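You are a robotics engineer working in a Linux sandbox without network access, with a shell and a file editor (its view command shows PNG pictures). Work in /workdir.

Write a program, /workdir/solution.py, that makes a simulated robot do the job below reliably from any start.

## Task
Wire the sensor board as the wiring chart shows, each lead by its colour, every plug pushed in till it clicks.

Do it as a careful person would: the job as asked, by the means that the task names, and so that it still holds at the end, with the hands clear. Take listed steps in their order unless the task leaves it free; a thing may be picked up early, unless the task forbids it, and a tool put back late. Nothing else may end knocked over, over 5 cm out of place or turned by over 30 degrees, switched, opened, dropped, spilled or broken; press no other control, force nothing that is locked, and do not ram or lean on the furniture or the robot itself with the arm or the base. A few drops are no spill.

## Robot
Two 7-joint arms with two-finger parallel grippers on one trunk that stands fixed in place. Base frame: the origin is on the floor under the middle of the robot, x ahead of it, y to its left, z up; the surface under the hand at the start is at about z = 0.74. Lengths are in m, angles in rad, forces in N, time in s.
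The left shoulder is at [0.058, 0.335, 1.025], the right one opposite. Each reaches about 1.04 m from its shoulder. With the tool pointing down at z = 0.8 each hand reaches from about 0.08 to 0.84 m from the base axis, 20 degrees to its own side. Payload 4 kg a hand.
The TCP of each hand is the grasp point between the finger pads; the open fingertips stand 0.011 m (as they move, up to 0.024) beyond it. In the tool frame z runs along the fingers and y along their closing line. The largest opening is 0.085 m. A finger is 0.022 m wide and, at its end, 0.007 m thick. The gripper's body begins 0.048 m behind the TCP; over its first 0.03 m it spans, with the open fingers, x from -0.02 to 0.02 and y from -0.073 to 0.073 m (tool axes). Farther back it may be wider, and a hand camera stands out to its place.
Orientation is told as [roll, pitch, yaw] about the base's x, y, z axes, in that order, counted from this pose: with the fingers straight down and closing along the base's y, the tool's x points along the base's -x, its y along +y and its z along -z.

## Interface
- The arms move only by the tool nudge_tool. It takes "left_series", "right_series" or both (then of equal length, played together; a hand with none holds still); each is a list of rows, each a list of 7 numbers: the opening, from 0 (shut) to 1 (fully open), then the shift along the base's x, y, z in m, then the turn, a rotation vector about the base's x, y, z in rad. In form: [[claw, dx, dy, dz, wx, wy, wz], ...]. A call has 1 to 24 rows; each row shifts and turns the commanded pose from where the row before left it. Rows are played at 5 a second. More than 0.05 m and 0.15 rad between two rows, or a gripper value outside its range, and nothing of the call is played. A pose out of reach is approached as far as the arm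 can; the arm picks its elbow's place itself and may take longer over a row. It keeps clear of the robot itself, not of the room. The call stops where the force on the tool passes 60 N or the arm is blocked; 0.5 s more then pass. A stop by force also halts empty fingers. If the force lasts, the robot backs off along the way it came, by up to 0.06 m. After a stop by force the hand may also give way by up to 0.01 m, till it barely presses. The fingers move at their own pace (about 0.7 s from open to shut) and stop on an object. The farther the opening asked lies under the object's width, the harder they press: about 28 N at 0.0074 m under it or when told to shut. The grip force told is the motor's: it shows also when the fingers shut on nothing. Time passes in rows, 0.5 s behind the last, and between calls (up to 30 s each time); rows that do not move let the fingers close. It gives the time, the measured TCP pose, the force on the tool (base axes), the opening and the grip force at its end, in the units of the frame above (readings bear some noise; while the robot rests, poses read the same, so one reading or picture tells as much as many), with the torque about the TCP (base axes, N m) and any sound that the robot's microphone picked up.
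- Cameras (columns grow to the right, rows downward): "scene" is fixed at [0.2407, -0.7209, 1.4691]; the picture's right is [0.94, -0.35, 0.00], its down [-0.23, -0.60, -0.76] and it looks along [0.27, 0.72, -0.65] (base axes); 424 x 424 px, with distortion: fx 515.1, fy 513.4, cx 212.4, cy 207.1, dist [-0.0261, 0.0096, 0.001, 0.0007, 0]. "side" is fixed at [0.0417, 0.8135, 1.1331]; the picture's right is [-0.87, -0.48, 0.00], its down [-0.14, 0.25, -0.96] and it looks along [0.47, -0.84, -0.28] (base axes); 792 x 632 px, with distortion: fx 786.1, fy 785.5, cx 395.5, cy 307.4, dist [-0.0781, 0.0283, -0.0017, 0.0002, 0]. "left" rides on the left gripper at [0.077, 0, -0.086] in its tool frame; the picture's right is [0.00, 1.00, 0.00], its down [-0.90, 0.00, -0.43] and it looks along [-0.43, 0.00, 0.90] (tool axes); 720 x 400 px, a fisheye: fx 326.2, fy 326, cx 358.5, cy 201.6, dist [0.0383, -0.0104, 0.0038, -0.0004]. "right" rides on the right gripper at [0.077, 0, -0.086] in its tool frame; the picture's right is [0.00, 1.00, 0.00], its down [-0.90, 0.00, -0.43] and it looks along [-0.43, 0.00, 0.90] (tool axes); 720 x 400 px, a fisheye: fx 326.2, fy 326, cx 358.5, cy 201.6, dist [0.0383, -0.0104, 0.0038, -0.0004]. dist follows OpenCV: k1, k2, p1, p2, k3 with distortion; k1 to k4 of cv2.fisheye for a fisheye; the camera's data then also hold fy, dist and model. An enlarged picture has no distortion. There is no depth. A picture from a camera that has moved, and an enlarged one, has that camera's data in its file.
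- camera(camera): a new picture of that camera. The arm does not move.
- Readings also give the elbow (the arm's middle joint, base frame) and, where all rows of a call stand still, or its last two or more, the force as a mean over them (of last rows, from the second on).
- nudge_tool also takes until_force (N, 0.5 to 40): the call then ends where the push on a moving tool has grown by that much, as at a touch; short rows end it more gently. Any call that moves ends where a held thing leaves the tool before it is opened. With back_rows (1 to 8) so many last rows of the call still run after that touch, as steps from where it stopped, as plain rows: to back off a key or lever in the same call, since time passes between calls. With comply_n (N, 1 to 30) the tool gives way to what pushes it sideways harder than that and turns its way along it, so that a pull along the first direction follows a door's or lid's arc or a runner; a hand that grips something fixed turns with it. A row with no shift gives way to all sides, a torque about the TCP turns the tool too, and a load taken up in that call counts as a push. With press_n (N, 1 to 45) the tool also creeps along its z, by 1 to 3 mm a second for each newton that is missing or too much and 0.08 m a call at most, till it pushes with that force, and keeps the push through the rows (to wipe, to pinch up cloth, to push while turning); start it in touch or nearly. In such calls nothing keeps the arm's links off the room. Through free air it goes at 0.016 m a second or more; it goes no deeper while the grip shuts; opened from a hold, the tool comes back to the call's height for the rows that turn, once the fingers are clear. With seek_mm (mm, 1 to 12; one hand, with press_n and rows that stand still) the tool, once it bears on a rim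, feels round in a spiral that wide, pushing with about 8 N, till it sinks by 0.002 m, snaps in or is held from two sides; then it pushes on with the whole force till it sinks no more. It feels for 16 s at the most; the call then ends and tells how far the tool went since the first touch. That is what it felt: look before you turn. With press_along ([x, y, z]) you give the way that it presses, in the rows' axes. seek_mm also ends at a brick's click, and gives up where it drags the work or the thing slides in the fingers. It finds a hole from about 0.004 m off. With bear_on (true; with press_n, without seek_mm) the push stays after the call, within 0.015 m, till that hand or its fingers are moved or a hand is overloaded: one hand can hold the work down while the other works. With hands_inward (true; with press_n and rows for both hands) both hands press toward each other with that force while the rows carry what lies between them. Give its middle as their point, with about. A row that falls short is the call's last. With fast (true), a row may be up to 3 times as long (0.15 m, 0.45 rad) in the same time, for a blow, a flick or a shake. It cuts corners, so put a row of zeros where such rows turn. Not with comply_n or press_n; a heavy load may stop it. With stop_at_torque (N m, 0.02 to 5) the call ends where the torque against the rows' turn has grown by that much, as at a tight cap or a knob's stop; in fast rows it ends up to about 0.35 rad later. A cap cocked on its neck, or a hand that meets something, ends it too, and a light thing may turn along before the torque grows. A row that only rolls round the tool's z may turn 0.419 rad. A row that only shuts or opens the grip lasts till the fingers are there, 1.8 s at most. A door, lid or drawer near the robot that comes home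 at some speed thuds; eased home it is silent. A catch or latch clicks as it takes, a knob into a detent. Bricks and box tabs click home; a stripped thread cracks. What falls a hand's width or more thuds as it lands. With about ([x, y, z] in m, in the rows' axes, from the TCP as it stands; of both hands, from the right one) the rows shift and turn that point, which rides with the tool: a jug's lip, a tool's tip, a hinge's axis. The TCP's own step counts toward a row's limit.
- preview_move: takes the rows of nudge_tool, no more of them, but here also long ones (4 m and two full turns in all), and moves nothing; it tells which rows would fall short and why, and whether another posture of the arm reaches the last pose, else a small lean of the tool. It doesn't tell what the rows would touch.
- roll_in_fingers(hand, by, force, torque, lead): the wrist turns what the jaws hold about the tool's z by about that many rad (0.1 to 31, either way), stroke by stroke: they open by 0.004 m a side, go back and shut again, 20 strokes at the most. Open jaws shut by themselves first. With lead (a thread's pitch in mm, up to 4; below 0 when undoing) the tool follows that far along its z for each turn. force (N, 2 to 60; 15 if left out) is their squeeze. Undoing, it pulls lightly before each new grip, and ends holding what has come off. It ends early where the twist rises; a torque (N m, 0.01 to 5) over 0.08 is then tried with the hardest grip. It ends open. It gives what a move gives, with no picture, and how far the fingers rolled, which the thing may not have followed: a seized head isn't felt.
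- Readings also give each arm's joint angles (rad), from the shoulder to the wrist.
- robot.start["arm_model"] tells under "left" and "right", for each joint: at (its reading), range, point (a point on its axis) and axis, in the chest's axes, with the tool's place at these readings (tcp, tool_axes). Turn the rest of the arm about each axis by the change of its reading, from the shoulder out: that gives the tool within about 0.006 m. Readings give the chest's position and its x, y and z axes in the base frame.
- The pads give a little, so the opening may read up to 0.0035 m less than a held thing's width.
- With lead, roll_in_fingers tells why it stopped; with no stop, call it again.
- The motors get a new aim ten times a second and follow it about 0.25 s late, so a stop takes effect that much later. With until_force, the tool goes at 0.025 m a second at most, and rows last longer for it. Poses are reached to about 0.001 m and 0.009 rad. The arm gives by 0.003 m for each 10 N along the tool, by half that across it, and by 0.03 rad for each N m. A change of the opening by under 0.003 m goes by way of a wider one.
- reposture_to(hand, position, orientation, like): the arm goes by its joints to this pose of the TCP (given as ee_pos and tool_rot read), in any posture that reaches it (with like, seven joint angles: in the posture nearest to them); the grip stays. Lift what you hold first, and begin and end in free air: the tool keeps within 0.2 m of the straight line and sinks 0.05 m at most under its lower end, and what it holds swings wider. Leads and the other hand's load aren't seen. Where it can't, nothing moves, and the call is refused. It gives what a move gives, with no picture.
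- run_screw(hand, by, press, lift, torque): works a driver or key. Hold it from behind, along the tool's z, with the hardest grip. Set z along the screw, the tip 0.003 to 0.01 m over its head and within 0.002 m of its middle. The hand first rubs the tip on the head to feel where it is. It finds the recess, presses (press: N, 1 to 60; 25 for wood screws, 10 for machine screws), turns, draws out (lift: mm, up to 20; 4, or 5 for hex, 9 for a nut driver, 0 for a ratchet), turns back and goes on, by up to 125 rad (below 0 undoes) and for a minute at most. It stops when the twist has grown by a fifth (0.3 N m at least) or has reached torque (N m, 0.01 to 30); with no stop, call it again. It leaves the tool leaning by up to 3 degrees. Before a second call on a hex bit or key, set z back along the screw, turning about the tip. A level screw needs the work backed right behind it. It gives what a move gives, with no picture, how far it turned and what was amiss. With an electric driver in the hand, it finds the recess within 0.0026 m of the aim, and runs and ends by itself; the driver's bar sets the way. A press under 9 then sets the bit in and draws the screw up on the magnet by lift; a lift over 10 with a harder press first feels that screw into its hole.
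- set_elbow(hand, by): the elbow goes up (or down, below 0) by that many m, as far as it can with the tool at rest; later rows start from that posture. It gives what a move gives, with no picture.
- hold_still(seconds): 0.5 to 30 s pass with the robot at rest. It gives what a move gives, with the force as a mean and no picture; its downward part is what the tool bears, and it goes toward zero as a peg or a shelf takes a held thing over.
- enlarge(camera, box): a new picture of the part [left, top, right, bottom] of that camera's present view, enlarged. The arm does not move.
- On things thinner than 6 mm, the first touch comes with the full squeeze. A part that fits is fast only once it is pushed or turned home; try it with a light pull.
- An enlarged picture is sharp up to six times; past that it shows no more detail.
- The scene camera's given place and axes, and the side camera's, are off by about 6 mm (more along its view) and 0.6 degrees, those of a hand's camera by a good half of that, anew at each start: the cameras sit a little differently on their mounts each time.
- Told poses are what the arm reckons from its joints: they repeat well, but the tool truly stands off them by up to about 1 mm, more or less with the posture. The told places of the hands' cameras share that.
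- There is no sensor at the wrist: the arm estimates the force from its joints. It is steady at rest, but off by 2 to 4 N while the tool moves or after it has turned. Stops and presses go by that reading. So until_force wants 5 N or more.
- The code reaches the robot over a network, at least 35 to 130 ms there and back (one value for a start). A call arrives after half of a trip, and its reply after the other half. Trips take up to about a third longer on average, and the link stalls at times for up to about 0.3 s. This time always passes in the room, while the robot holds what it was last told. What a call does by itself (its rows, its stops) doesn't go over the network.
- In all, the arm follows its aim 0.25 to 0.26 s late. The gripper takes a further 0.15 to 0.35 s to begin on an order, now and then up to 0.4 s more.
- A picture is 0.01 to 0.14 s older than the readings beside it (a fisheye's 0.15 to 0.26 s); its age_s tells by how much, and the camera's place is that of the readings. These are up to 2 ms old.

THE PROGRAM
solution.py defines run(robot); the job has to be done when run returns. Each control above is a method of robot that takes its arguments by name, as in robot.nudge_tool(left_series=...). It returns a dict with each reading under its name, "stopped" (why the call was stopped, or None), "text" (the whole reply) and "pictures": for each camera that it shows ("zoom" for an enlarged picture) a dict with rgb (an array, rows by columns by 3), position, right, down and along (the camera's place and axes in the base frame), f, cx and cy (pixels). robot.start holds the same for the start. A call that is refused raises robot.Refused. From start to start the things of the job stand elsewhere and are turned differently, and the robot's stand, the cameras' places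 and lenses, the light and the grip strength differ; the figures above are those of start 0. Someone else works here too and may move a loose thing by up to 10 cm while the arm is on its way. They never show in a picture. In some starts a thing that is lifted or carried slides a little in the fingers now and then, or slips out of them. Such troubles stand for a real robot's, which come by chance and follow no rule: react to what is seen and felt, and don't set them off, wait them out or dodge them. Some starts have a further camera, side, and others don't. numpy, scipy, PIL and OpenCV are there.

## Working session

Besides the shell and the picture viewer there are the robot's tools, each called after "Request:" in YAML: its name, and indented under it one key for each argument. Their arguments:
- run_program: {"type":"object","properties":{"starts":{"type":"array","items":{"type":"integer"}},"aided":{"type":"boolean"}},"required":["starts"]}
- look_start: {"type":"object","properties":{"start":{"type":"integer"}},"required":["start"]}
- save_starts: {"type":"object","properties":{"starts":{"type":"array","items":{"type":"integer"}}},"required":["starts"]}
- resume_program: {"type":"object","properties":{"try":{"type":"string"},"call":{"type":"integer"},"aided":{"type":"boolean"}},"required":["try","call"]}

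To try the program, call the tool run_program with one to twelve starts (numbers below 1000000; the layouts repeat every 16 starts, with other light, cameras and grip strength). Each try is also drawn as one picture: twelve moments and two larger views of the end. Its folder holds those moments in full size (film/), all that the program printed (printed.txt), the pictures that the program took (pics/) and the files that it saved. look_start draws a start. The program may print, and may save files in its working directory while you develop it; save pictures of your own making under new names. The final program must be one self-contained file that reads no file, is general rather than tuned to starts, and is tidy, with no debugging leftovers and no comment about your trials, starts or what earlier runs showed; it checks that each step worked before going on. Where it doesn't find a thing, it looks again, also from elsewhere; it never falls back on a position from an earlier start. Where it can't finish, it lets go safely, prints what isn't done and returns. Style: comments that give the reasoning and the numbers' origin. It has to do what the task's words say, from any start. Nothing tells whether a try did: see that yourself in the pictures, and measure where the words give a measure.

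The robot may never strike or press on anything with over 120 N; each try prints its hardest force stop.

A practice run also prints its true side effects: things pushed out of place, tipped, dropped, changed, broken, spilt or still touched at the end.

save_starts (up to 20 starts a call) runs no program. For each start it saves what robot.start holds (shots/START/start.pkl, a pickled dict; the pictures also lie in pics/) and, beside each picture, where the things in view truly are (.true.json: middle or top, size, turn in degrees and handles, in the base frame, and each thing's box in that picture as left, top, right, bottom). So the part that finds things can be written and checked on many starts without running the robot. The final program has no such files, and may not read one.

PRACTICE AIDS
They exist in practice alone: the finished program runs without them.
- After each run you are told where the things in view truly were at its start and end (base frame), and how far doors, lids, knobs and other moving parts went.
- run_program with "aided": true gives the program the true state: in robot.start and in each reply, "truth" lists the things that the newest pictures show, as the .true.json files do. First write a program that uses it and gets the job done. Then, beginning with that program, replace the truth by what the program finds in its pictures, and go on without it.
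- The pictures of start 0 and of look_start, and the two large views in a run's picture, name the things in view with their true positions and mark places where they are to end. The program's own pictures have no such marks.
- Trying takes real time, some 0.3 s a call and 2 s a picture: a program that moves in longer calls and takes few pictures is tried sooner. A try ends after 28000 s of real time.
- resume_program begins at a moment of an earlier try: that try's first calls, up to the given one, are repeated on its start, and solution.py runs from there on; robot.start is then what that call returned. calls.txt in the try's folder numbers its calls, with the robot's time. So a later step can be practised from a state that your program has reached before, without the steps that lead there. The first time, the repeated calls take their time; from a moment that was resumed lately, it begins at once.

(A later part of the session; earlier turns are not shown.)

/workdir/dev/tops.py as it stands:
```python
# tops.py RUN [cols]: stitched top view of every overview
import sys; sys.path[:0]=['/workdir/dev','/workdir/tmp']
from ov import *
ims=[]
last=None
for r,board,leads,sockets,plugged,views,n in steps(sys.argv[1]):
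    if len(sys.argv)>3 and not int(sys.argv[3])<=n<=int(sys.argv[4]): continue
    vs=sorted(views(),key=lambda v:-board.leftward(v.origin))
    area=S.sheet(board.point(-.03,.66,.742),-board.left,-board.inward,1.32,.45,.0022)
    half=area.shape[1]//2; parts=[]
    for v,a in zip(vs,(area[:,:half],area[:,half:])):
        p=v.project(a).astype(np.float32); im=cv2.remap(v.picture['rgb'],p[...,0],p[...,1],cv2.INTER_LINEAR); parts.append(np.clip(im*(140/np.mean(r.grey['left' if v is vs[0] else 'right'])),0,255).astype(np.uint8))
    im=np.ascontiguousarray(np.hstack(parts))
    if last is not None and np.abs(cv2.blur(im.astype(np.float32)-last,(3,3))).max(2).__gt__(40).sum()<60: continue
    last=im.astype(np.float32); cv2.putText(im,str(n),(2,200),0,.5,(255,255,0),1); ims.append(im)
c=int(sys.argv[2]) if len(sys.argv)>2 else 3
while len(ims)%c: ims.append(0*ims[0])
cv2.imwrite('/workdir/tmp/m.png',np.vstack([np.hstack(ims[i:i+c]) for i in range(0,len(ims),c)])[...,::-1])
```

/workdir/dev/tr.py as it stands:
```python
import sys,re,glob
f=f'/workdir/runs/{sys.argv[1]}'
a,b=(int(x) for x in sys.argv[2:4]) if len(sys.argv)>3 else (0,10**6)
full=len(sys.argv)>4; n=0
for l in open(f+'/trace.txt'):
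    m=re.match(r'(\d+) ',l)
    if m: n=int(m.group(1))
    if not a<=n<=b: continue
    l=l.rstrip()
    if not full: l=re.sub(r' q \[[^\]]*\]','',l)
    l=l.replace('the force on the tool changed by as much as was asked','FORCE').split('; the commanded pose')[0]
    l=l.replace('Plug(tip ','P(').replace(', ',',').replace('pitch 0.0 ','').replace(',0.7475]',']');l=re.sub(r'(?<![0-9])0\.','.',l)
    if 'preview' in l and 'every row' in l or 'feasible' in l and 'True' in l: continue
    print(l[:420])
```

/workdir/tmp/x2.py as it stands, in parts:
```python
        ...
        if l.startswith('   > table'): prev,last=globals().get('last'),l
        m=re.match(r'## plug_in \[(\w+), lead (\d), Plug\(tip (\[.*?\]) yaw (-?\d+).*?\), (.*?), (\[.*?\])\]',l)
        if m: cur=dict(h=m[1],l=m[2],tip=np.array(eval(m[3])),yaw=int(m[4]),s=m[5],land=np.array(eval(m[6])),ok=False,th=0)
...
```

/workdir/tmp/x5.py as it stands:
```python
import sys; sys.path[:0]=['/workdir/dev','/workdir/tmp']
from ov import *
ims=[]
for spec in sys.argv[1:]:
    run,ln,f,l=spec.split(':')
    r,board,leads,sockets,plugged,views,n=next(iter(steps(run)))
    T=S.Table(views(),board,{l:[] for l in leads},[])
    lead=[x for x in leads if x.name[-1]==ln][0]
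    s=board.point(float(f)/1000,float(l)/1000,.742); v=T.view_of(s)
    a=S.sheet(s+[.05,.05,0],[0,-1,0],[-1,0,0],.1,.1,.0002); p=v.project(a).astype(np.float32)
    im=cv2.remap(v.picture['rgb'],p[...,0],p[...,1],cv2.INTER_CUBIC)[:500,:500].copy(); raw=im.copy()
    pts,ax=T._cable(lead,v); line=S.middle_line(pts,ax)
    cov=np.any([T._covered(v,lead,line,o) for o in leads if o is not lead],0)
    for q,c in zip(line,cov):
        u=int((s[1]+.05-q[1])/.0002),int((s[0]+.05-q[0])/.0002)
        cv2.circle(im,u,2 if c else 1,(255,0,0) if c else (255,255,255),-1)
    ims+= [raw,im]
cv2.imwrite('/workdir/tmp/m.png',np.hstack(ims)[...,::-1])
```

Request:
run_program:
  starts: [107,106,100,104,105,101,110,103]

```text
start 107: the program ran to its end; ended at 655 s after 343 calls; force stops 0; side effects: none; picture: runs/021_start107/film.png
truly, at the start (base frame, m): yellow lead middle [0.398, 0.266, 0.745]; yellow plug middle [0.434, 0.102, 0.748], turned -135.0 degrees; yellow plug middle [0.469, 0.109, 0.747], turned 10.0 degrees; purple lead middle [0.387, -0.337, 0.744]; purple plug middle [0.339, -0.172, 0.747], turned -171.0 degrees; purple plug middle [0.38, -0.167, 0.747], turned -175.0 degrees; blue lead middle [0.577, 0.216, 0.743]; blue plug middle [0.519, 0.068, 0.747], turned -34.0 degrees; blue plug middle [0.554, 0.045, 0.747], turned -33.0 degrees; green lead middle [0.432, 0.217, 0.743]; green plug middle [0.312, 0.095, 0.747], turned -30.0 degrees; green plug middle [0.348, 0.074, 0.747], turned 159.0 degrees; orange lead middle [0.457, -0.254, 0.744]; orange plug middle [0.496, -0.089, 0.747], turned -16.0 degrees; orange plug middle [0.535, -0.101, 0.747], turned -22.0 degrees; wiring chart middle [0.808, -0.105, 0.903], turned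 -94.0 degrees
truly, at the end (base frame, m): yellow lead middle [0.48, 0.145, 0.782]; yellow plug middle [0.593, 0.325, 0.789], turned -62.0 degrees; yellow plug middle [0.593, -0.033, 0.789], turned 173.0 degrees; purple lead middle [0.44, 0.037, 0.759]; purple plug middle [0.593, 0.171, 0.789], turned 72.0 degrees; purple plug middle [0.593, -0.101, 0.789], turned 82.0 degrees; blue lead middle [0.443, -0.12, 0.758]; blue plug middle [0.593, -0.24, 0.789], turned 99.0 degrees; blue plug middle [0.593, 0.035, 0.79], turned -109.0 degrees; green lead middle [0.434, -0.231, 0.764]; green plug middle [0.593, -0.135, 0.789], turned 82.0 degrees; green plug middle [0.593, -0.335, 0.789], turned -122.0 degrees; orange lead middle [0.482, -0.249, 0.76]; orange plug middle [0.593, -0.43, 0.789], turned 39.0 degrees; orange plug middle [0.593, -0.067, 0.789], turned -83.0 degrees
4p 4d 1d 1p 3p 3d 6d 6p 5~88 5d 5p All leads are plugged in.
real s 631

start 106: the program ran to its end; ended at 677 s after 342 calls; force stops 0; side effects: none; picture: runs/021_start106/film.png
truly, at the start (base frame, m): yellow lead middle [0.495, 0.28, 0.744]; yellow plug middle [0.442, 0.116, 0.747], turned 172.0 degrees; yellow plug middle [0.478, 0.113, 0.747], turned 171.0 degrees; purple lead middle [0.469, -0.197, 0.745]; purple plug middle [0.366, -0.06, 0.747], turned -149.0 degrees; purple plug middle [0.403, -0.04, 0.747], turned -151.0 degrees; blue lead middle [0.545, 0.258, 0.744]; blue plug middle [0.529, 0.091, 0.747], turned -6.0 degrees; blue plug middle [0.567, 0.088, 0.747], turned 2.0 degrees; green lead middle [0.356, 0.366, 0.743]; green plug middle [0.386, 0.198, 0.747], turned -163.0 degrees; green plug middle [0.427, 0.21, 0.747], turned -163.0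 degrees; orange lead middle [0.487, -0.178, 0.744]; orange plug middle [0.535, -0.016, 0.747], turned -15.0 degrees; orange plug middle [0.573, -0.03, 0.747], turned -21.0 degrees
truly, at the end (base frame, m): yellow lead middle [0.532, 0.247, 0.761]; yellow plug middle [0.643, 0.425, 0.789], turned -109.0 degrees; yellow plug middle [0.643, 0.067, 0.789], turned -178.0 degrees; purple lead middle [0.493, 0.144, 0.761]; purple plug middle [0.643, -0.001, 0.789], turned -79.0 degrees; purple plug middle [0.643, 0.27, 0.789], turned -84.0 degrees; blue lead middle [0.513, 0.0, 0.762]; blue plug middle [0.643, 0.135, 0.789], turned -108.0 degrees; blue plug middle [0.643, -0.14, 0.789], turned 101.0 degrees; green lead middle [0.491, -0.143, 0.767]; green plug middle [0.643, -0.035, 0.789], turned 102.0 degrees; green plug middle [0.643, -0.235, 0.789], turned 93.0 degrees; orange lead middle [0.523, -0.152, 0.767]; orange plug middle [0.643, 0.033, 0.79], turned -68.0 degrees; orange plug middle [0.643, -0.33, 0.79], turned -89.0 degrees
6p 6d 4p 4~168 4d 1d 1p 3p 3d 5p 5d All leads are plugged in.
real s 759

start 100: the program ran to its end; ended at 848 s after 428 calls; force stops 0; side effects: none; picture: runs/021_start100/film.png
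truly, at the start (base frame, m): yellow lead middle [0.467, 0.256, 0.743]; yellow plug middle [0.405, 0.089, 0.747], turned 162.0 degrees; yellow plug middle [0.449, 0.096, 0.747], turned 165.0 degrees; purple lead middle [0.405, -0.24, 0.743]; purple plug middle [0.346, -0.08, 0.747], turned -167.0 degrees; purple plug middle [0.387, -0.071, 0.747], turned -168.0 degrees; blue lead middle [0.533, 0.373, 0.744]; blue plug middle [0.535, 0.215, 0.748], turned 15.0 degrees; blue plug middle [0.564, 0.197, 0.747], turned 3.0 degrees; green lead middle [0.368, 0.33, 0.743]; green plug middle [0.314, 0.169, 0.747], turned 168.0 degrees; green plug middle [0.355, 0.16, 0.747], turned 168.0 degrees; orange lead middle [0.536, -0.202, 0.743]; orange plug middle [0.518, -0.033, 0.747], turned 179.0 degrees; orange plug middle [0.56, -0.033, 0.747], turned 178.0 degrees
truly, at the end (base frame, m): yellow lead middle [0.455, 0.245, 0.761]; yellow plug middle [0.593, 0.067, 0.79], turned -105.0 degrees; yellow plug middle [0.593, 0.425, 0.789], turned 143.0 degrees; purple lead middle [0.503, 0.149, 0.773]; purple plug middle [0.593, 0.27, 0.789], turned -90.0 degrees; purple plug middle [0.593, -0.001, 0.79], turned -93.0 degrees; blue lead middle [0.44, -0.002, 0.762]; blue plug middle [0.593, -0.14, 0.79], turned 94.0 degrees; blue plug middle [0.593, 0.135, 0.79], turned 93.0 degrees; green lead middle [0.455, -0.098, 0.786]; green plug middle [0.593, -0.235, 0.789], turned -84.0 degrees; green plug middle [0.593, -0.034, 0.79], turned -158.0 degrees; orange lead middle [0.456, -0.144, 0.763]; orange plug middle [0.593, 0.034, 0.789], turned 13.0 degrees; orange plug middle [0.593, -0.33, 0.789], turned 91.0 degrees
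4p 4d 6p 6d [105D] [118D] [128R] 3p 3d 1d 1p [218D] 5~144 [269NC] 5p 5d All leads are plugged in.
real s 1008

start 104: the program ran to its end; ended at 995 s after 492 calls; force stops 0; side effects: none; picture: runs/021_start104/film.png
truly, at the start (base frame, m): yellow lead middle [0.588, 0.217, 0.745]; yellow plug middle [0.518, 0.063, 0.747], turned -21.0 degrees; yellow plug middle [0.564, 0.048, 0.747], turned -12.0 degrees; purple lead middle [0.387, -0.323, 0.742]; purple plug middle [0.43, -0.157, 0.747], turned -22.0 degrees; purple plug middle [0.469, -0.173, 0.747], turned -22.0 degrees; blue lead middle [0.57, 0.224, 0.745]; blue plug middle [0.641, 0.073, 0.747], turned -161.0 degrees; blue plug middle [0.673, 0.089, 0.747], turned -146.0 degrees; green lead middle [0.526, 0.266, 0.747]; green plug middle [0.401, 0.154, 0.748], turned 128.0 degrees; green plug middle [0.439, 0.125, 0.747], turned 154.0 degrees; orange lead middle [0.667, -0.313, 0.743]; orange plug middle [0.622, -0.163, 0.747], turned -148.0 degrees; orange plug middle [0.657, -0.14, 0.747], turned -149.0 degrees
truly, at the end (base frame, m): yellow lead middle [0.572, 0.138, 0.767]; yellow plug middle [0.693, -0.032, 0.79], turned 103.0 degrees; yellow plug middle [0.693, 0.325, 0.79], turned 94.0 degrees; purple lead middle [0.545, 0.032, 0.759]; purple plug middle [0.693, 0.171, 0.789], turned -83.0 degrees; purple plug middle [0.694, -0.101, 0.79], turned -83.0 degrees; blue lead middle [0.59, -0.099, 0.771]; blue plug middle [0.693, 0.035, 0.791], turned -97.0 degrees; blue plug middle [0.693, -0.24, 0.79], turned 91.0 degrees; green lead middle [0.557, -0.246, 0.758]; green plug middle [0.693, -0.135, 0.789], turned -80.0 degrees; green plug middle [0.693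, -0.335, 0.789], turned 82.0 degrees; orange lead middle [0.558, -0.242, 0.758]; orange plug middle [0.693, -0.066, 0.79], turned 84.0 degrees; orange plug middle [0.694, -0.43, 0.79], turned -76.0 degrees
4p 4d 6p 6d 5~-3 5d 5p 1~137 1~-3 1~411 [219R] [228R] 1~524 3p 3~89 3d [309P] [318P] 1~364 1p 1d All leads are plugged in.
real s 1419

start 105: the program ran to its end; ended at 1026 s after 508 calls; force stops 0; side effects: none; picture: runs/021_start105/film.png
truly, at the start (base frame, m): yellow lead middle [0.501, 0.23, 0.743]; yellow plug middle [0.414, 0.083, 0.747], turned 156.0 degrees; yellow plug middle [0.452, 0.066, 0.747], turned 156.0 degrees; purple lead middle [0.35, -0.167, 0.743]; purple plug middle [0.37, 0.003, 0.747], turned 166.0 degrees; purple plug middle [0.411, -0.007, 0.747], turned 165.0 degrees; blue lead middle [0.56, 0.243, 0.744]; blue plug middle [0.506, 0.086, 0.747], turned -18.0 degrees; blue plug middle [0.545, 0.073, 0.747], turned -18.0 degrees; green lead middle [0.336, 0.284, 0.743]; green plug middle [0.321, 0.114, 0.747], turned -178.0 degrees; green plug middle [0.363, 0.116, 0.747], turned -178.0 degrees; orange lead middle [0.455, -0.346, 0.743]; orange plug middle [0.502, -0.182, 0.747], turned 157.0 degrees; orange plug middle [0.541, -0.198, 0.747], turned 156.0 degrees; wiring chart middle [0.807, 0.074, 0.903], turned -87.0 degrees
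truly, at the end (base frame, m): yellow lead middle [0.462, 0.199, 0.766]; yellow plug middle [0.593, 0.375, 0.789], turned -89.0 degrees; yellow plug middle [0.593, 0.017, 0.789], turned -123.0 degrees; purple lead middle [0.456, 0.084, 0.764]; purple plug middle [0.593, -0.05, 0.79], turned 74.0 degrees; purple plug middle [0.593, 0.22, 0.789], turned -82.0 degrees; blue lead middle [0.439, -0.061, 0.76]; blue plug middle [0.593, -0.191, 0.789], turned 107.0 degrees; blue plug middle [0.593, 0.085, 0.79], turned 91.0 degrees; green lead middle [0.474, -0.133, 0.764]; green plug middle [0.593, -0.285, 0.789], turned 97.0 degrees; green plug middle [0.593, -0.085, 0.789], turned -97.0 degrees; orange lead middle [0.473, -0.19, 0.758]; orange plug middle [0.593, -0.017, 0.789], turned -58.0 degrees; orange plug middle [0.593, -0.38, 0.79], turned 84.0 degrees
4p [48W] 4~92 4~101 4d 6p [138R] [147R] [156R] [172caught] 6~452 6~262 6d 1d 1p 3p [281P] [311NC] 3d 5p 5~151 5d All leads are plugged in.
real s 1368

start 101: the program ran to its end; ended at 662 s after 337 calls; force stops 0; side effects: none; picture: runs/021_start101/film.png
truly, at the start (base frame, m): yellow lead middle [0.459, 0.175, 0.747]; yellow plug middle [0.5, 0.013, 0.747], turned -158.0 degrees; yellow plug middle [0.539, 0.029, 0.747], turned -158.0 degrees; purple lead middle [0.414, -0.296, 0.743]; purple plug middle [0.443, -0.127, 0.747], turned 163.0 degrees; purple plug middle [0.483, -0.139, 0.747], turned 162.0 degrees; blue lead middle [0.576, 0.261, 0.744]; blue plug middle [0.621, 0.098, 0.747], turned -160.0 degrees; blue plug middle [0.66, 0.112, 0.747], turned -157.0 degrees; green lead middle [0.489, 0.283, 0.744]; green plug middle [0.417, 0.129, 0.747], turned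 162.0 degrees; green plug middle [0.458, 0.115, 0.747], turned 162.0 degrees; orange lead middle [0.647, -0.287, 0.743]; orange plug middle [0.608, -0.121, 0.747], turned -174.0 degrees; orange plug middle [0.65, -0.117, 0.747], turned -175.0 degrees
truly, at the end (base frame, m): yellow lead middle [0.57, 0.197, 0.773]; yellow plug middle [0.693, 0.375, 0.79], turned -91.0 degrees; yellow plug middle [0.693, 0.017, 0.789], turned -100.0 degrees; purple lead middle [0.54, 0.082, 0.77]; purple plug middle [0.693, 0.221, 0.789], turned 82.0 degrees; purple plug middle [0.693, -0.051, 0.79], turned 87.0 degrees; blue lead middle [0.592, -0.061, 0.765]; blue plug middle [0.693, 0.085, 0.789], turned 20.0 degrees; blue plug middle [0.693, -0.19, 0.789], turned 115.0 degrees; green lead middle [0.545, -0.181, 0.762]; green plug middle [0.693, -0.085, 0.789], turned -106.0 degrees; green plug middle [0.693, -0.285, 0.789], turned 162.0 degrees; orange lead middle [0.557, -0.195, 0.757]; orange plug middle [0.693, -0.017, 0.789], turned 77.0 degrees; orange plug middle [0.694, -0.38, 0.79], turned 82.0 degrees
4p 4d 1d 1p 3p 3d 5d 5p [182R] 6p 6d All leads are plugged in.
real s 621

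start 110: the program ran to its end; ended at 1006 s after 516 calls; force stops 0; side effects: none; picture: runs/021_start110/film.png
truly, at the start (base frame, m): yellow lead middle [0.39, 0.115, 0.744]; yellow plug middle [0.39, -0.055, 0.747], turned 8.0 degrees; yellow plug middle [0.432, -0.051, 0.748], turned 8.0 degrees; purple lead middle [0.299, -0.303, 0.742]; purple plug middle [0.374, -0.15, 0.747], turned -34.0 degrees; purple plug middle [0.409, -0.173, 0.747], turned -34.0 degrees; blue lead middle [0.557, 0.211, 0.743]; blue plug middle [0.538, 0.05, 0.747], turned -15.0 degrees; blue plug middle [0.579, 0.039, 0.747], turned -14.0 degrees; green lead middle [0.352, 0.239, 0.743]; green plug middle [0.319, 0.072, 0.747], turned 176.0 degrees; green plug middle [0.361, 0.069, 0.748], turned -166.0 degrees; orange lead middle [0.576, -0.381, 0.743]; orange plug middle [0.541, -0.214, 0.747], turned -175.0 degrees; orange plug middle [0.583, -0.211, 0.747], turned -176.0 degrees
truly, at the end (base frame, m): yellow lead middle [0.518, 0.121, 0.778]; yellow plug middle [0.593, 0.325, 0.789], turned 94.0 degrees; yellow plug middle [0.593, -0.033, 0.789], turned 90.0 degrees; purple lead middle [0.439, 0.031, 0.762]; purple plug middle [0.593, 0.17, 0.789], turned 52.0 degrees; purple plug middle [0.593, -0.101, 0.789], turned -80.0 degrees; blue lead middle [0.441, -0.116, 0.762]; blue plug middle [0.593, -0.24, 0.789], turned 106.0 degrees; blue plug middle [0.593, 0.035, 0.789], turned 90.0 degrees; green lead middle [0.432, -0.238, 0.76]; green plug middle [0.593, -0.335, 0.789], turned 106.0 degrees; green plug middle [0.593, -0.135, 0.789], turned 103.0 degrees; orange lead middle [0.455, -0.248, 0.759]; orange plug middle [0.593, -0.067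, 0.789], turned 71.0 degrees; orange plug middle [0.594, -0.43, 0.789], turned 77.0 degrees
4p 4d 1d 1p 5p 5d 6d 6p [202R] [230MB] 3p [266R] [275NB] 3~394 3d lead 3: has come out of port 3.
[335P] [344R] 3~148 3p [475D] All leads are plugged in.
real s 1330

start 103: the program ran to its end; ended at 1095 s after 556 calls; force stops 0; side effects: none; picture: runs/021_start103/film.png
truly, at the start (base frame, m): yellow lead middle [0.376, 0.292, 0.743]; yellow plug middle [0.403, 0.125, 0.747], turned -164.0 degrees; yellow plug middle [0.444, 0.134, 0.747], turned -164.0 degrees; purple lead middle [0.444, -0.13, 0.743]; purple plug middle [0.361, 0.021, 0.747], turned -160.0 degrees; purple plug middle [0.401, 0.034, 0.747], turned -158.0 degrees; blue lead middle [0.53, 0.282, 0.743]; blue plug middle [0.501, 0.114, 0.747], turned -3.0 degrees; blue plug middle [0.543, 0.112, 0.747], turned -2.0 degrees; green lead middle [0.29, 0.417, 0.743]; green plug middle [0.31, 0.235, 0.747], turned -170.0 degrees; green plug middle [0.347, 0.276, 0.748], turned -179.0 degrees; orange lead middle [0.432, -0.266, 0.745]; orange plug middle [0.501, -0.11, 0.748], turned 157.0 degrees; orange plug middle [0.527, -0.126, 0.748], turned -43.0 degrees; wiring chart middle [0.83, 0.04, 0.903], turned -98.0 degrees
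truly, at the end (base frame, m): yellow lead middle [0.481, 0.246, 0.763]; yellow plug middle [0.593, 0.425, 0.789], turned -150.0 degrees; yellow plug middle [0.593, 0.067, 0.789], turned -99.0 degrees; purple lead middle [0.445, 0.119, 0.771]; purple plug middle [0.593, 0.27, 0.789], turned -90.0 degrees; purple plug middle [0.593, -0.001, 0.79], turned -85.0 degrees; blue lead middle [0.441, 0.001, 0.759]; blue plug middle [0.593, -0.14, 0.79], turned 110.0 degrees; blue plug middle [0.593, 0.135, 0.789], turned 95.0 degrees; green lead middle [0.435, -0.129, 0.762]; green plug middle [0.593, -0.035, 0.79], turned -90.0 degrees; green plug middle [0.593, -0.235, 0.789], turned -100.0 degrees; orange lead middle [0.459, -0.144, 0.763]; orange plug middle [0.593, 0.033, 0.79], turned -88.0 degrees; orange plug middle [0.593, -0.33, 0.789], turned -82.0 degrees
[29slip] [39R] 1d [69R] [78R] 1~222 1p [128slip] 6d 6~-3 6p 3p 3d [235R] [244R] [253R] 4~-3 4p 4~69 4d [341slip] [351R] 5~102 [388MB] [403R] 5p 5d All leads are plugged in.
real s 1411
```

```bash
cd /workdir && cp -r src old/src_v8
python - <<'EOF'
import re
s=open('/workdir/tmp/x2.py').read()
s=s.replace(r'''(.*?), (\[.*?\])\]',l)''',r'''(.*?), \[\[.*?\], (\[.*?\])\]\]',l)''')
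open('/workdir/tmp/x2.py','w').write(s)
EOF
grep -m3 '## plug_in' runs/021_start107/trace.txt; python tmp/x2.py 021
```

```text
## plug_in [right, lead 4, Plug(tip [0.5466, -0.0797, 0.7475] yaw 66 pitch 0.0 sc 0.92), port 4, [[0.4192, -0.3804, 0.74], [0.4792, -0.5504, 0.7475]]]
## plug_in [right, lead 4, Plug(tip [0.446, -0.3482, 0.7475] yaw -78 pitch 0.0 sc 0.94), the device for port 4, None]
## plug_in [left, lead 1, Plug(tip [0.5025, 0.0474, 0.7475] yaw -126 pitch 0.0 sc 0.99), the device for port 1, [[0.4791, 0.3476, 0.74], [0.4791, 0.2496, 0.7475]]]
nat  100 r 4 sock  -17 from  97/ -54/  90 plan 130/-500 yaw  -15 got 87/-408/-72  
nat  100 r 6 sock  -86 from 261/  82/-102 plan 160/-500 yaw  -16 got 188/-444/-84 
nat  100 l 3 sock   17 from 215/  11/-108 plan 160/ 480 yaw   26 got 156/338/72  
nat  100 l 1 sock -190 from 153/ 129/ -96 plan 130/ 280 yaw   -1 got 199/180/72  
crs  100 l 5 sock  -52 from  81/ 229/  24 plan 160/ 420 yaw   19 got 179/296/72 
nat  101 r 4 sock  -17 from 105/ -94/  96 plan 130/-500 yaw  -18 got 233/-472/-102  
crs  101 l 1 sock -189 from  38/  83/ -66 plan 130/ 280 yaw   -6 got 125/174/78  
crs  101 l 3 sock   17 from 162/   4/ -66 plan 130/ 500 yaw   18 got 148/361/72  
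nat  101 r 5 sock  220 from 262/-100/  72 plan 130/-260 yaw    8 got 106/-210/-66  
crs  101 r 6 sock  -85 from 302/  99/-108 plan 160/-500 yaw  -19 got 208/-372/-78 
nat  103 l 1 sock -190 from 109/  33/ -90 plan 160/ 280 yaw   -1 got 237/213/102  
crs  103 l 6 sock -284 from 210/ 219/ -66 plan 130/ 200 yaw  -11 got 146/97/78 
crs  103 l 3 sock   17 from 164/  55/ -78 plan 130/ 500 yaw   27 got 185/346/78  
crs  103 l 5 sock  -51 from 172/ 348/  72 plan 160/ 420 yaw   19 got 198/255/36 
nat  104 r 4 sock  -17 from 101/ -87/ 120 plan 130/-500 yaw  -22 got 187/-410/-90  
???  104 r 5 sock  220 from 212/ -28/  66 plan 130/-220 yaw    7 got 168/-137/-66 
nat  104 r 1 sock   85 from 183/  11/-138 plan 160/-400 yaw  -13 got 138/-175/-72 
nat  105 r 4 sock  -17 from  98/-157/  66 plan 130/-500 yaw  -21 got 34/-53/24  
nat  105 r 6 sock  -85 from 248/  86/ -90 plan 160/-500 yaw  -23 got None 
nat  105 l 1 sock -191 from 112/  61/-108 plan 160/ 280 yaw   -8 got 147/190/90  
crs  105 l 3 sock   17 from 168/  40/-114 plan 130/ 500 yaw   21 got 262/139/-162  
crs  105 l 5 sock  -51 from 228/  48/  72 plan 160/ 420 yaw   12 got None 
crs  106 r 6 sock  -84 from 264/ 120/ -72 plan 160/-500 yaw  -15 got 239/-365/-90 
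crs  106 l 1 sock -188 from  93/  13/ -90 plan 130/ 300 yaw    2 got 171/80/72  
crs  106 l 3 sock   17 from  57/ 183/ -54 plan 130/ 500 yaw   24 got 206/373/90  
crs  106 l 5 sock  -51 from 322/-112/ 144 plan 160/ 420 yaw   17 got 104/440/72 thud
crs  107 r 4 sock  -17 from  63/ -29/  66 plan 130/-500 yaw  -27 got 170/-266/-78  
nat  107 l 1 sock -191 from 107/  98/-126 plan 130/ 300 yaw  -11 got 68/155/42  
crs  107 l 3 sock   17 from 136/ 129/ -78 plan 130/ 500 yaw   15 got 175/364/90  
crs  107 r 6 sock -285 from 274/  99/-114 plan 160/ 180 yaw   50 got 182/167/84 
nat  107 r 5 sock  221 from 254/-261/  90 plan 130/-260 yaw    3 got 147/-278/-90 
nat  110 r 4 sock  -17 from  69/-138/  90 plan 130/-500 yaw  -27 got 142/-423/-78  
nat  110 l 1 sock -190 from  77/  72/-102 plan 160/ 280 yaw  -15 got 209/211/90  
nat  110 l 5 sock  -51 from 186/-101/  54 plan 160/ 420 yaw    5 got 143/373/90  
nat  110 l 6 sock -285 from 294/  94/ -96 plan 130/ 160 yaw  -28 got 75/109/48 
crs  110 l 3 sock   17 from 128/ 484/  72 plan 130/ 500 yaw   15 got 51/184/-60 
```

View /workdir/runs/021_start104/film.png

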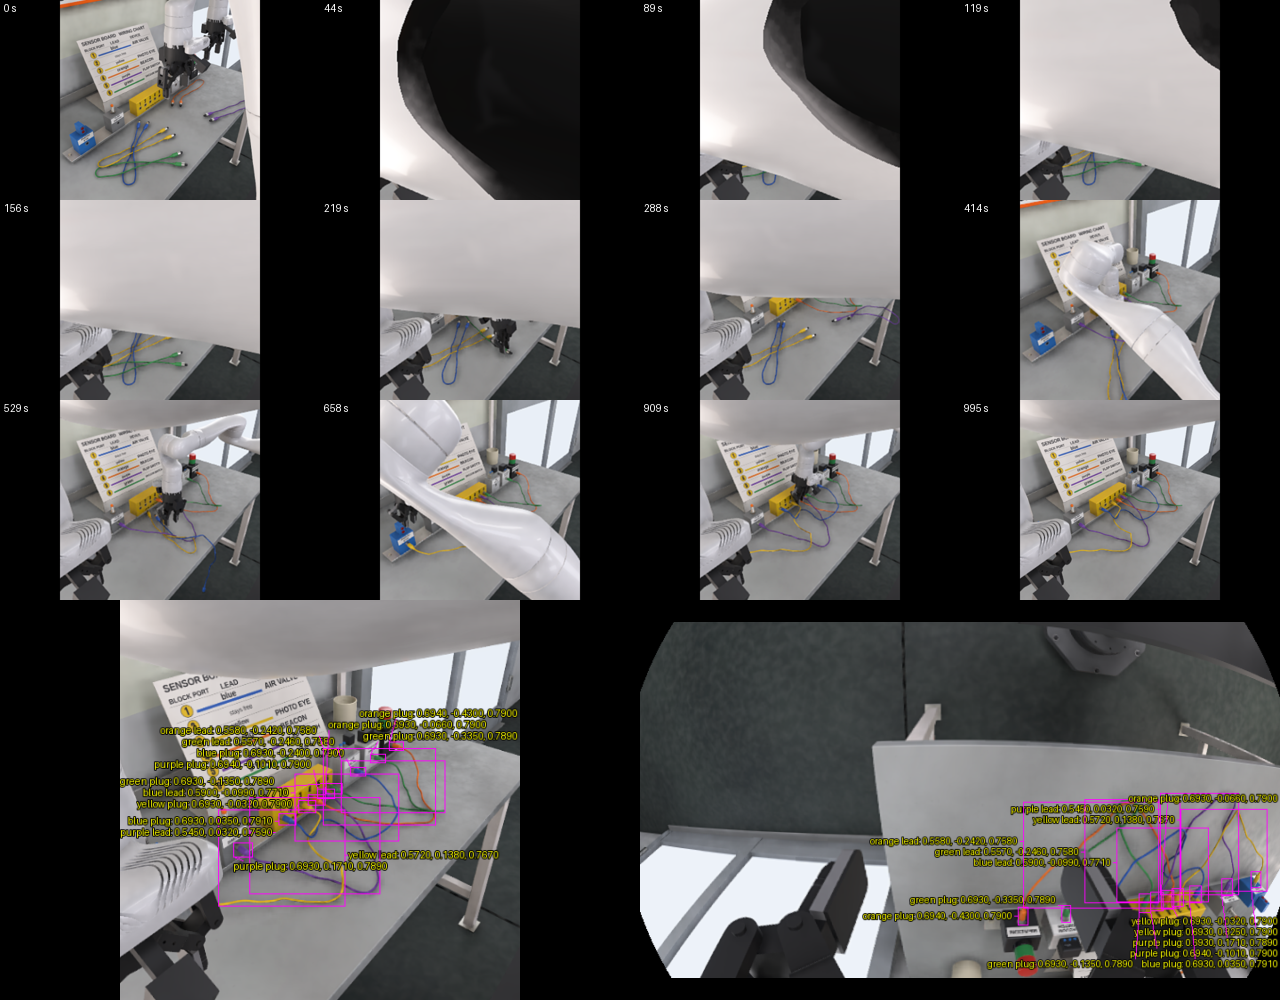

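```bash
cd /workdir && python dev/tops.py 021_start104 3 0 330; grep -E '^##|> extr|> table|PRINT|heard' runs/021_start104/trace.txt | cut -c1-220 | grep -v squeeze | head -70
```

```text
PRINT Chart: the lead of hue 223 joins port 1 to the device -0.189 m left of the block.
PRINT Chart: the lead of hue 46 joins port 3 to the device +0.375 m left of the block.
PRINT Chart: the lead of hue 20 joins port 4 to the device -0.379 m left of the block.
PRINT Chart: the lead of hue 269 joins port 5 to the device +0.220 m left of the block.
PRINT Chart: the lead of hue 133 joins port 6 to the device -0.284 m left of the block.
   > table 1: 42/141/-54 74/126/-72 | 3: 192/117/-108 146/102/-102 | 4: 84/-116/120 51/-96/120 | 5: 281/-109/66 242/-126/66 | 6: 269/181/-114 304/207/-150
   > extr 1 42 8.0 None
   > extr 1 74 8.0 None
   > extr 3 192 8.0 None
   > extr 3 146 8.0 None
   > extr 4 84 0.0 130/-396
   > extr 4 51 0.0 130/-395
   > extr 5 281 0.0 190/-394
   > extr 5 242 0.0 190/-392
   > extr 6 269 2.5 130/421
   > extr 6 304 2.5 130/418
## plug_in [right, lead 4, Plug(tip [0.6078, -0.1377, 0.7475] yaw 120 pitch 0.0 sc 0.98), port 4, [[0.5797, -0.4466, 0.74], [0.5801, -0.5506, 0.7475]]]
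35 nudge r t102 [0.6845, -0.0667, 0.8069] [-0.0, -0.18, 0.0] F [0.2, -1.1, -3.5] op 0.015 q [0.1, 1.1, -0.9, 1.0, -2.2, -1.2, -0.9] heard: snap stopped in row 9 (right hand): the force on the tool changed by as much as w
PRINT lead 4: clicked into port 4.
   > table 1: 42/141/-54 73/126/-72 | 3: 192/117/-108 147/102/-102 | 4: 187/-410/-90 | 5: 267/-122/84 281/-110/66 | 6: 269/179/-114 304/207/-150
   > extr 1 42 8.0 None
   > extr 1 73 8.0 None
   > extr 3 192 8.0 None
   > extr 3 147 8.0 None
   > extr 5 267 0.0 190/-392
   > extr 5 281 0.0 190/-394
   > extr 6 269 8.0 None
   > extr 6 304 8.0 None
## plug_in [right, lead 4, Plug(tip [0.5232, -0.4938, 0.7475] yaw -90 pitch 0.0 sc 0.88), the device for port 4, None]
53 nudge r t139 [0.6849, -0.43, 0.8082] [-0.0, -0.19, 0.02] F [-1.6, 0.0, -1.3] op 0.015 q [-0.6, 1.1, -0.9, 1.3, -2.2, -1.0, -0.4] heard: snap stopped in row 9 (right hand): the force on the tool changed by as much as w
PRINT lead 4: clicked into the device for port 4.
   > table 1: 42/142/-54 74/126/-72 | 3: 192/118/-108 147/102/-102 | 5: 280/-110/72 267/-121/78 | 6: 269/179/-114 305/208/-150
   > extr 1 42 8.0 None
   > extr 1 74 8.0 None
   > extr 3 192 8.0 None
   > extr 3 147 8.0 None
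   > extr 5 280 0.0 190/-394
   > extr 5 267 0.0 190/-394
   > extr 6 269 8.0 None
   > extr 6 305 8.0 None
## plug_in [right, lead 6, Plug(tip [0.3739, 0.1396, 0.7475] yaw -150 pitch 0.0 sc 0.98), port 6, None]
77 nudge r t191 [0.6834, -0.1347, 0.8053] [-0.0, -0.22, 0.0] F [0.7, -0.5, 0.1] op 0.0143 q [-0.1, 1.1, -1.0, 1.3, -2.0, -1.1, -1.0] heard: snap stopped in row 9 (right hand): the force on the tool changed by as much as 
PRINT lead 6: clicked into port 6.
   > table 1: 40/141/-54 72/117/-66 | 3: 193/116/-114 148/103/-102 | 5: 281/-110/72 266/-121/78 | 6: 282/135/180
   > extr 1 40 8.0 None
   > extr 1 72 8.0 None
   > extr 3 193 8.0 None
   > extr 3 148 8.0 None
   > extr 5 281 0.0 190/-394
   > extr 5 266 0.0 190/-394
## plug_in [right, lead 6, Plug(tip [0.3924, 0.0837, 0.7475] yaw 180 pitch 0.0 sc 0.95), the device for port 6, None]
97 nudge r t234 [0.683, -0.3347, 0.807] [0.0, -0.25, -0.01] F [-2.0, -0.7, -1.8] op 0.0143 q [-0.6, 1.2, -1.2, 1.4, -1.8, -1.1, -0.8] heard: snap stopped in row 9 (right hand): the force on the tool changed by as much as
PRINT lead 6: clicked into the device for port 6.
   > table 1: 41/142/-54 58/126/-54 | 3: 193/116/-114 148/103/-102 | 5: 280/-111/72 267/-121/78
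   > extr 1 41 8.0 None
   > extr 1 58 8.0 None
   > extr 3 193 8.0 None
   > extr 3 148 8.0 None
   > extr 5 280 0.0 190/-394
   > extr 5 267 0.0 190/-394
## shift [lead 5, Plug(tip [0.4387, -0.1307, 0.7475] yaw 72 pitch 0.0 sc 0.90)]
## lay_down [left, lead 5, H([0.438, -0.13] yaw 72 s -0.003), [0.4387, -0.1307, 0.7475]]
PRINT lead 5: shifted by a hold -3 mm from its tip.
   > table 1: 41/141/-54 59/127/-54 | 3: 193/116/-114 149/102/-102 | 5: 226/-58/66 260/-123/90
   > extr 1 41 8.0 None
   > extr 1 59 8.0 None
   > extr 3 193 8.0 None
   > extr 3 149 8.0 None
   > extr 5 226 0.0 190/-285
   > extr 5 260 0.5 190/-123
```

View /workdir/tmp/m.png

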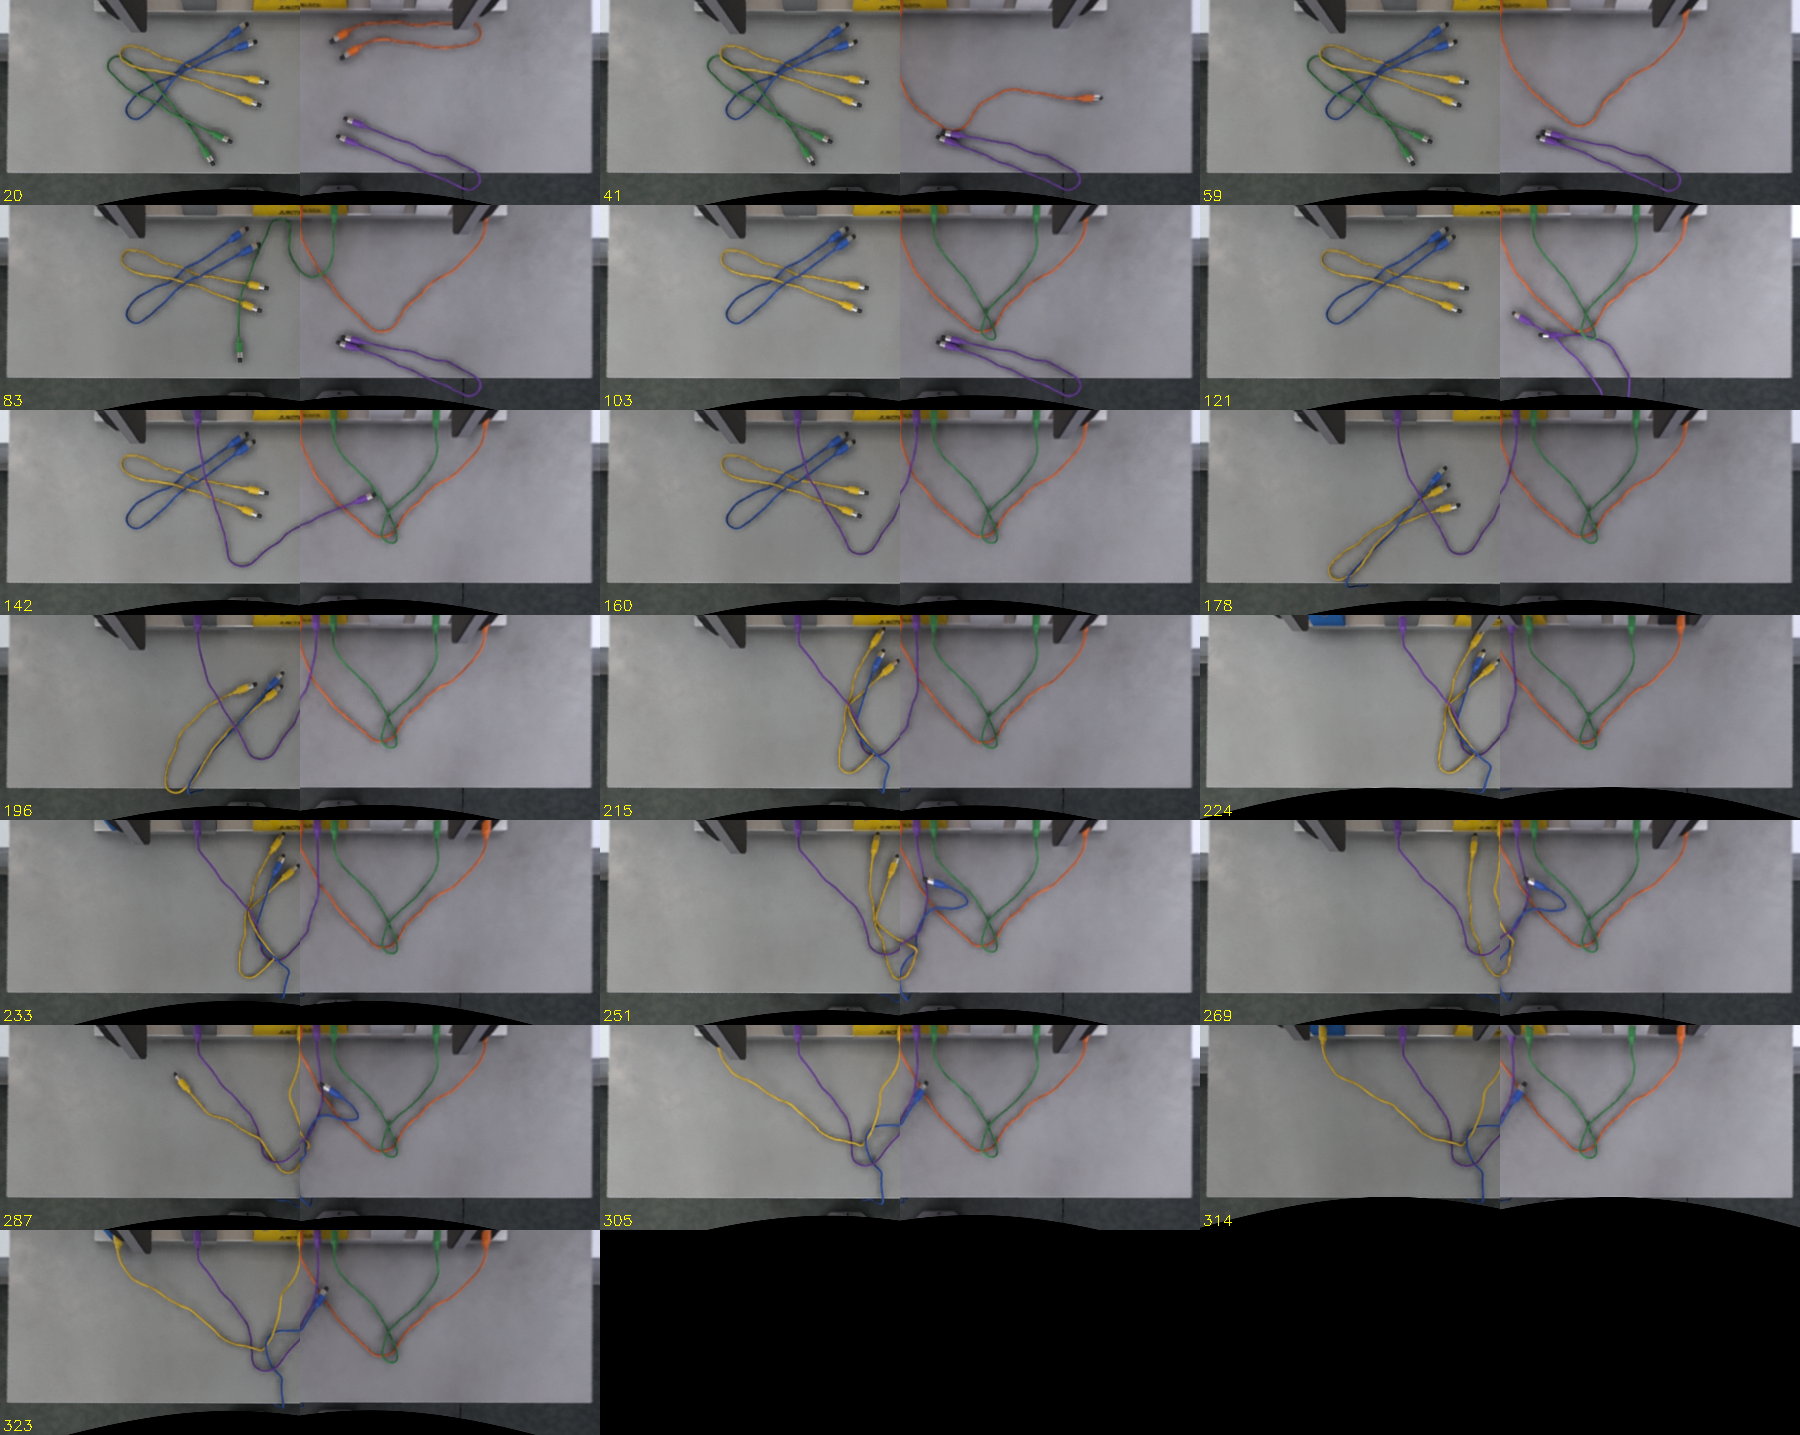

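```bash
cd /workdir && python tmp/x5.py 020_start104:1:130:260 021_start104:1:130:260
```

```text
(no output)
```

View /workdir/tmp/m.png

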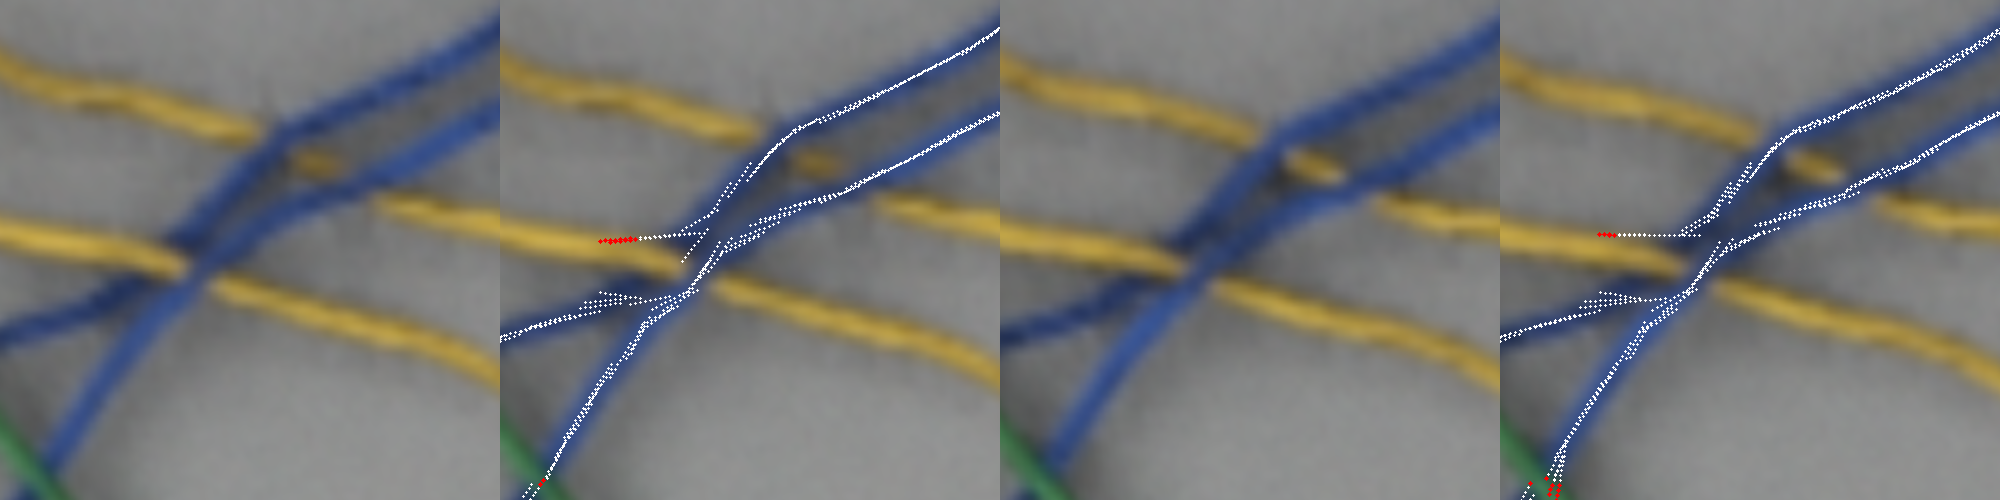

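```bash
cd /workdir && python dev/tr.py 021_start104 160 200 | cut -c1-230; ls runs/021_start104/film
```

```text
160 camera l
   > table 1: 41/142/-54 59/127/-54 | 3: 193/116/-114 148/103/-102
   > extr 1 41 8.0 None
   > extr 1 59 8.0 None
   > extr 3 193 8.0 None
   > extr 3 148 8.0 None
## shift [lead 1,P([.6855,.0651] yaw -54 sc .96)]
161 nudge r t370 [.3203,-.559,1.0998] [-.0,.0,.0] F [2.2,.0,-1.3] op .0853
163 nudge l t373 [.6074,.1826,.8185] [.0,.0,-1.13] F [1.3,1.2,-3.1] op .0364
164 enlarge l
   > clutter 1 (1.2)(1.1)(1.3)o(1.5)o(1.5)o(1.6)(1.9)(2.0)(2.0)(1.9)
165 nudge l t374 [.6074,.1826,.8187] [.0,.0,-1.13] F [1.1,.7,-2.8] op .0143
166 nudge l t376 [.6134,.18,.7845] [-.0,-.0,-1.09] F [1.5,.3,-2.3] op .0143
167 nudge l t377 [.6143,.1799,.7642] [-.0,-.0,-1.09] F [-.7,-.2,1.9] op .0143
## squeeze [left,lead 1,H([.614,.18] yaw -63 s .137),0]
168 nudge l t379 [.6143,.1798,.7642] [-.0,-.0,-1.09] F [-1.1,-.3,1.1] op .0027
## lay_down [left,lead 1,H([.614,.18] yaw -63 s .137),[.6855,.0651]]
170 nudge l t380 [.6126,.1838,.7665] [-.0,-.0,-1.09] F [.0,-1.8,.1] op .0027
171 nudge l t393 [.4338,.2793,.7833] [-.0,.0,-1.1] F [1.2,1.9,.3] op .0027
172 nudge l t394 [.4332,.2795,.7652] [-.0,-.0,-1.1] F [-.1,-.7,.2] op .0027
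173 nudge l t396 [.4338,.2796,.7654] [-.0,-.0,-1.1] F [-.5,-.3,-.5] op .0095
174 nudge l t398 [.4139,.2795,.8954] [-.0,.0,-1.1] F [-2.7,.9,-1.2] op .0095
PRINT lead 1: shifted by a hold 137 mm from its tip.
175 nudge l t400 [.4638,.1092,1.0645] [.0,.0,.0] F [-1.5,-.5,.4] op .0853
176 camera l
177 nudge r t404 [.4654,-.2125,1.0638] [.0,.0,.01] F [-1.5,-.9,-1.3] op .0853
178 camera r
   > table 1: 121/140/-42 | 3: 150/139/-60 187/121/-78
   > extr 1 121 .5 130/140
   > extr 3 150 8.0 None
   > extr 3 187 8.0 None
## shift [lead 1,P([.6111,.0676] yaw -42 sc .99)]
179 nudge r t409 [.3187,-.5606,1.0997] [.0,.0,.0] F [.8,.4,.2] op .0853
181 nudge l t411 [.6138,.0662,.8198] [-.0,-.0,-.73] F [-.1,.1,-.3] op .0357
182 enlarge l
   > fit_lying_plug  = P([.6148,.0697] yaw -42 sc 1.00)
   > clutter 2 o
183 nudge l t413 [.6137,.0661,.82] [-.0,-.0,-.73] F [-.1,.3,-.3] op .015
184 nudge l t414 [.6169,.0676,.7862] [.0,.0,-.74] F [-1.0,-.1,.7] op .015
185 nudge l t416 [.6167,.0673,.7644] [.0,.0,-.74] F [.5,.9,.0] op .015
## squeeze [left,lead 1,H([.617,.068] yaw -42 s -.003),0]
186 nudge l t417 [.6168,.0673,.7644] [.0,-.0,-.74] F [.3,1.1,.1] op .0088
## lay_down [left,lead 1,H([.617,.068] yaw -42 s -.003),[.6111,.0676]]
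188 nudge l t418 [.6165,.0676,.7702] [.0,-.0,-.74] F [.1,.3,-2.7] op .0088
189 nudge l t426 [.6172,-.0125,.7843] [-.0,.0,-.74] F [.2,-1.7,2.1] op .0088
190 nudge l t427 [.6172,-.0128,.7665] [-.0,.0,-.74] F [-.3,2.6,-.2] op .0088
191 nudge l t429 [.617,-.0126,.7661] [-.0,.0,-.74] F [-.8,2.1,-.3] op .0153
192 nudge l t431 [.597,-.0123,.896] [-.0,.0,-.74] F [-.7,2.2,-3.5] op .0153
PRINT lead 1: shifted by a hold -3 mm from its tip.
193 nudge l t433 [.4647,.1089,1.0642] [.0,.01,.01] F [-.3,-.7,-1.3] op .0853
194 camera l
195 nudge r t436 [.4662,-.2104,1.064] [.0,.0,.01] F [1.6,.0,-.5] op .0853
196 camera r
   > table 1: 120/59/-42 | 3: 134/127/-66 145/65/-48
   > extr 1 120 8.0 None
   > extr 3 134 8.0 None
   > extr 3 145 8.0 None
## shift [lead 1,None]
197 nudge l t441 [.3198,.5596,1.0998] [-.0,-.0,.0] F [-.1,.1,-1.6] op .0853
199 nudge r t446 [.3632,.1925,.8168] [.0,.0,2.94] F [1.0,2.6,-1.3] op .036
200 nudge r t447 [.3629,.1926,.8171] [-.0,.0,2.94] F [1.0,2.6,-1.1] op .036
00_0s.png
01_44s.png
02_89s.png
03_119s.png
04_156s.png
05_219s.png
06_288s.png
07_414s.png
08_529s.png
09_658s.png
10_909s.png
11_995s.png
```

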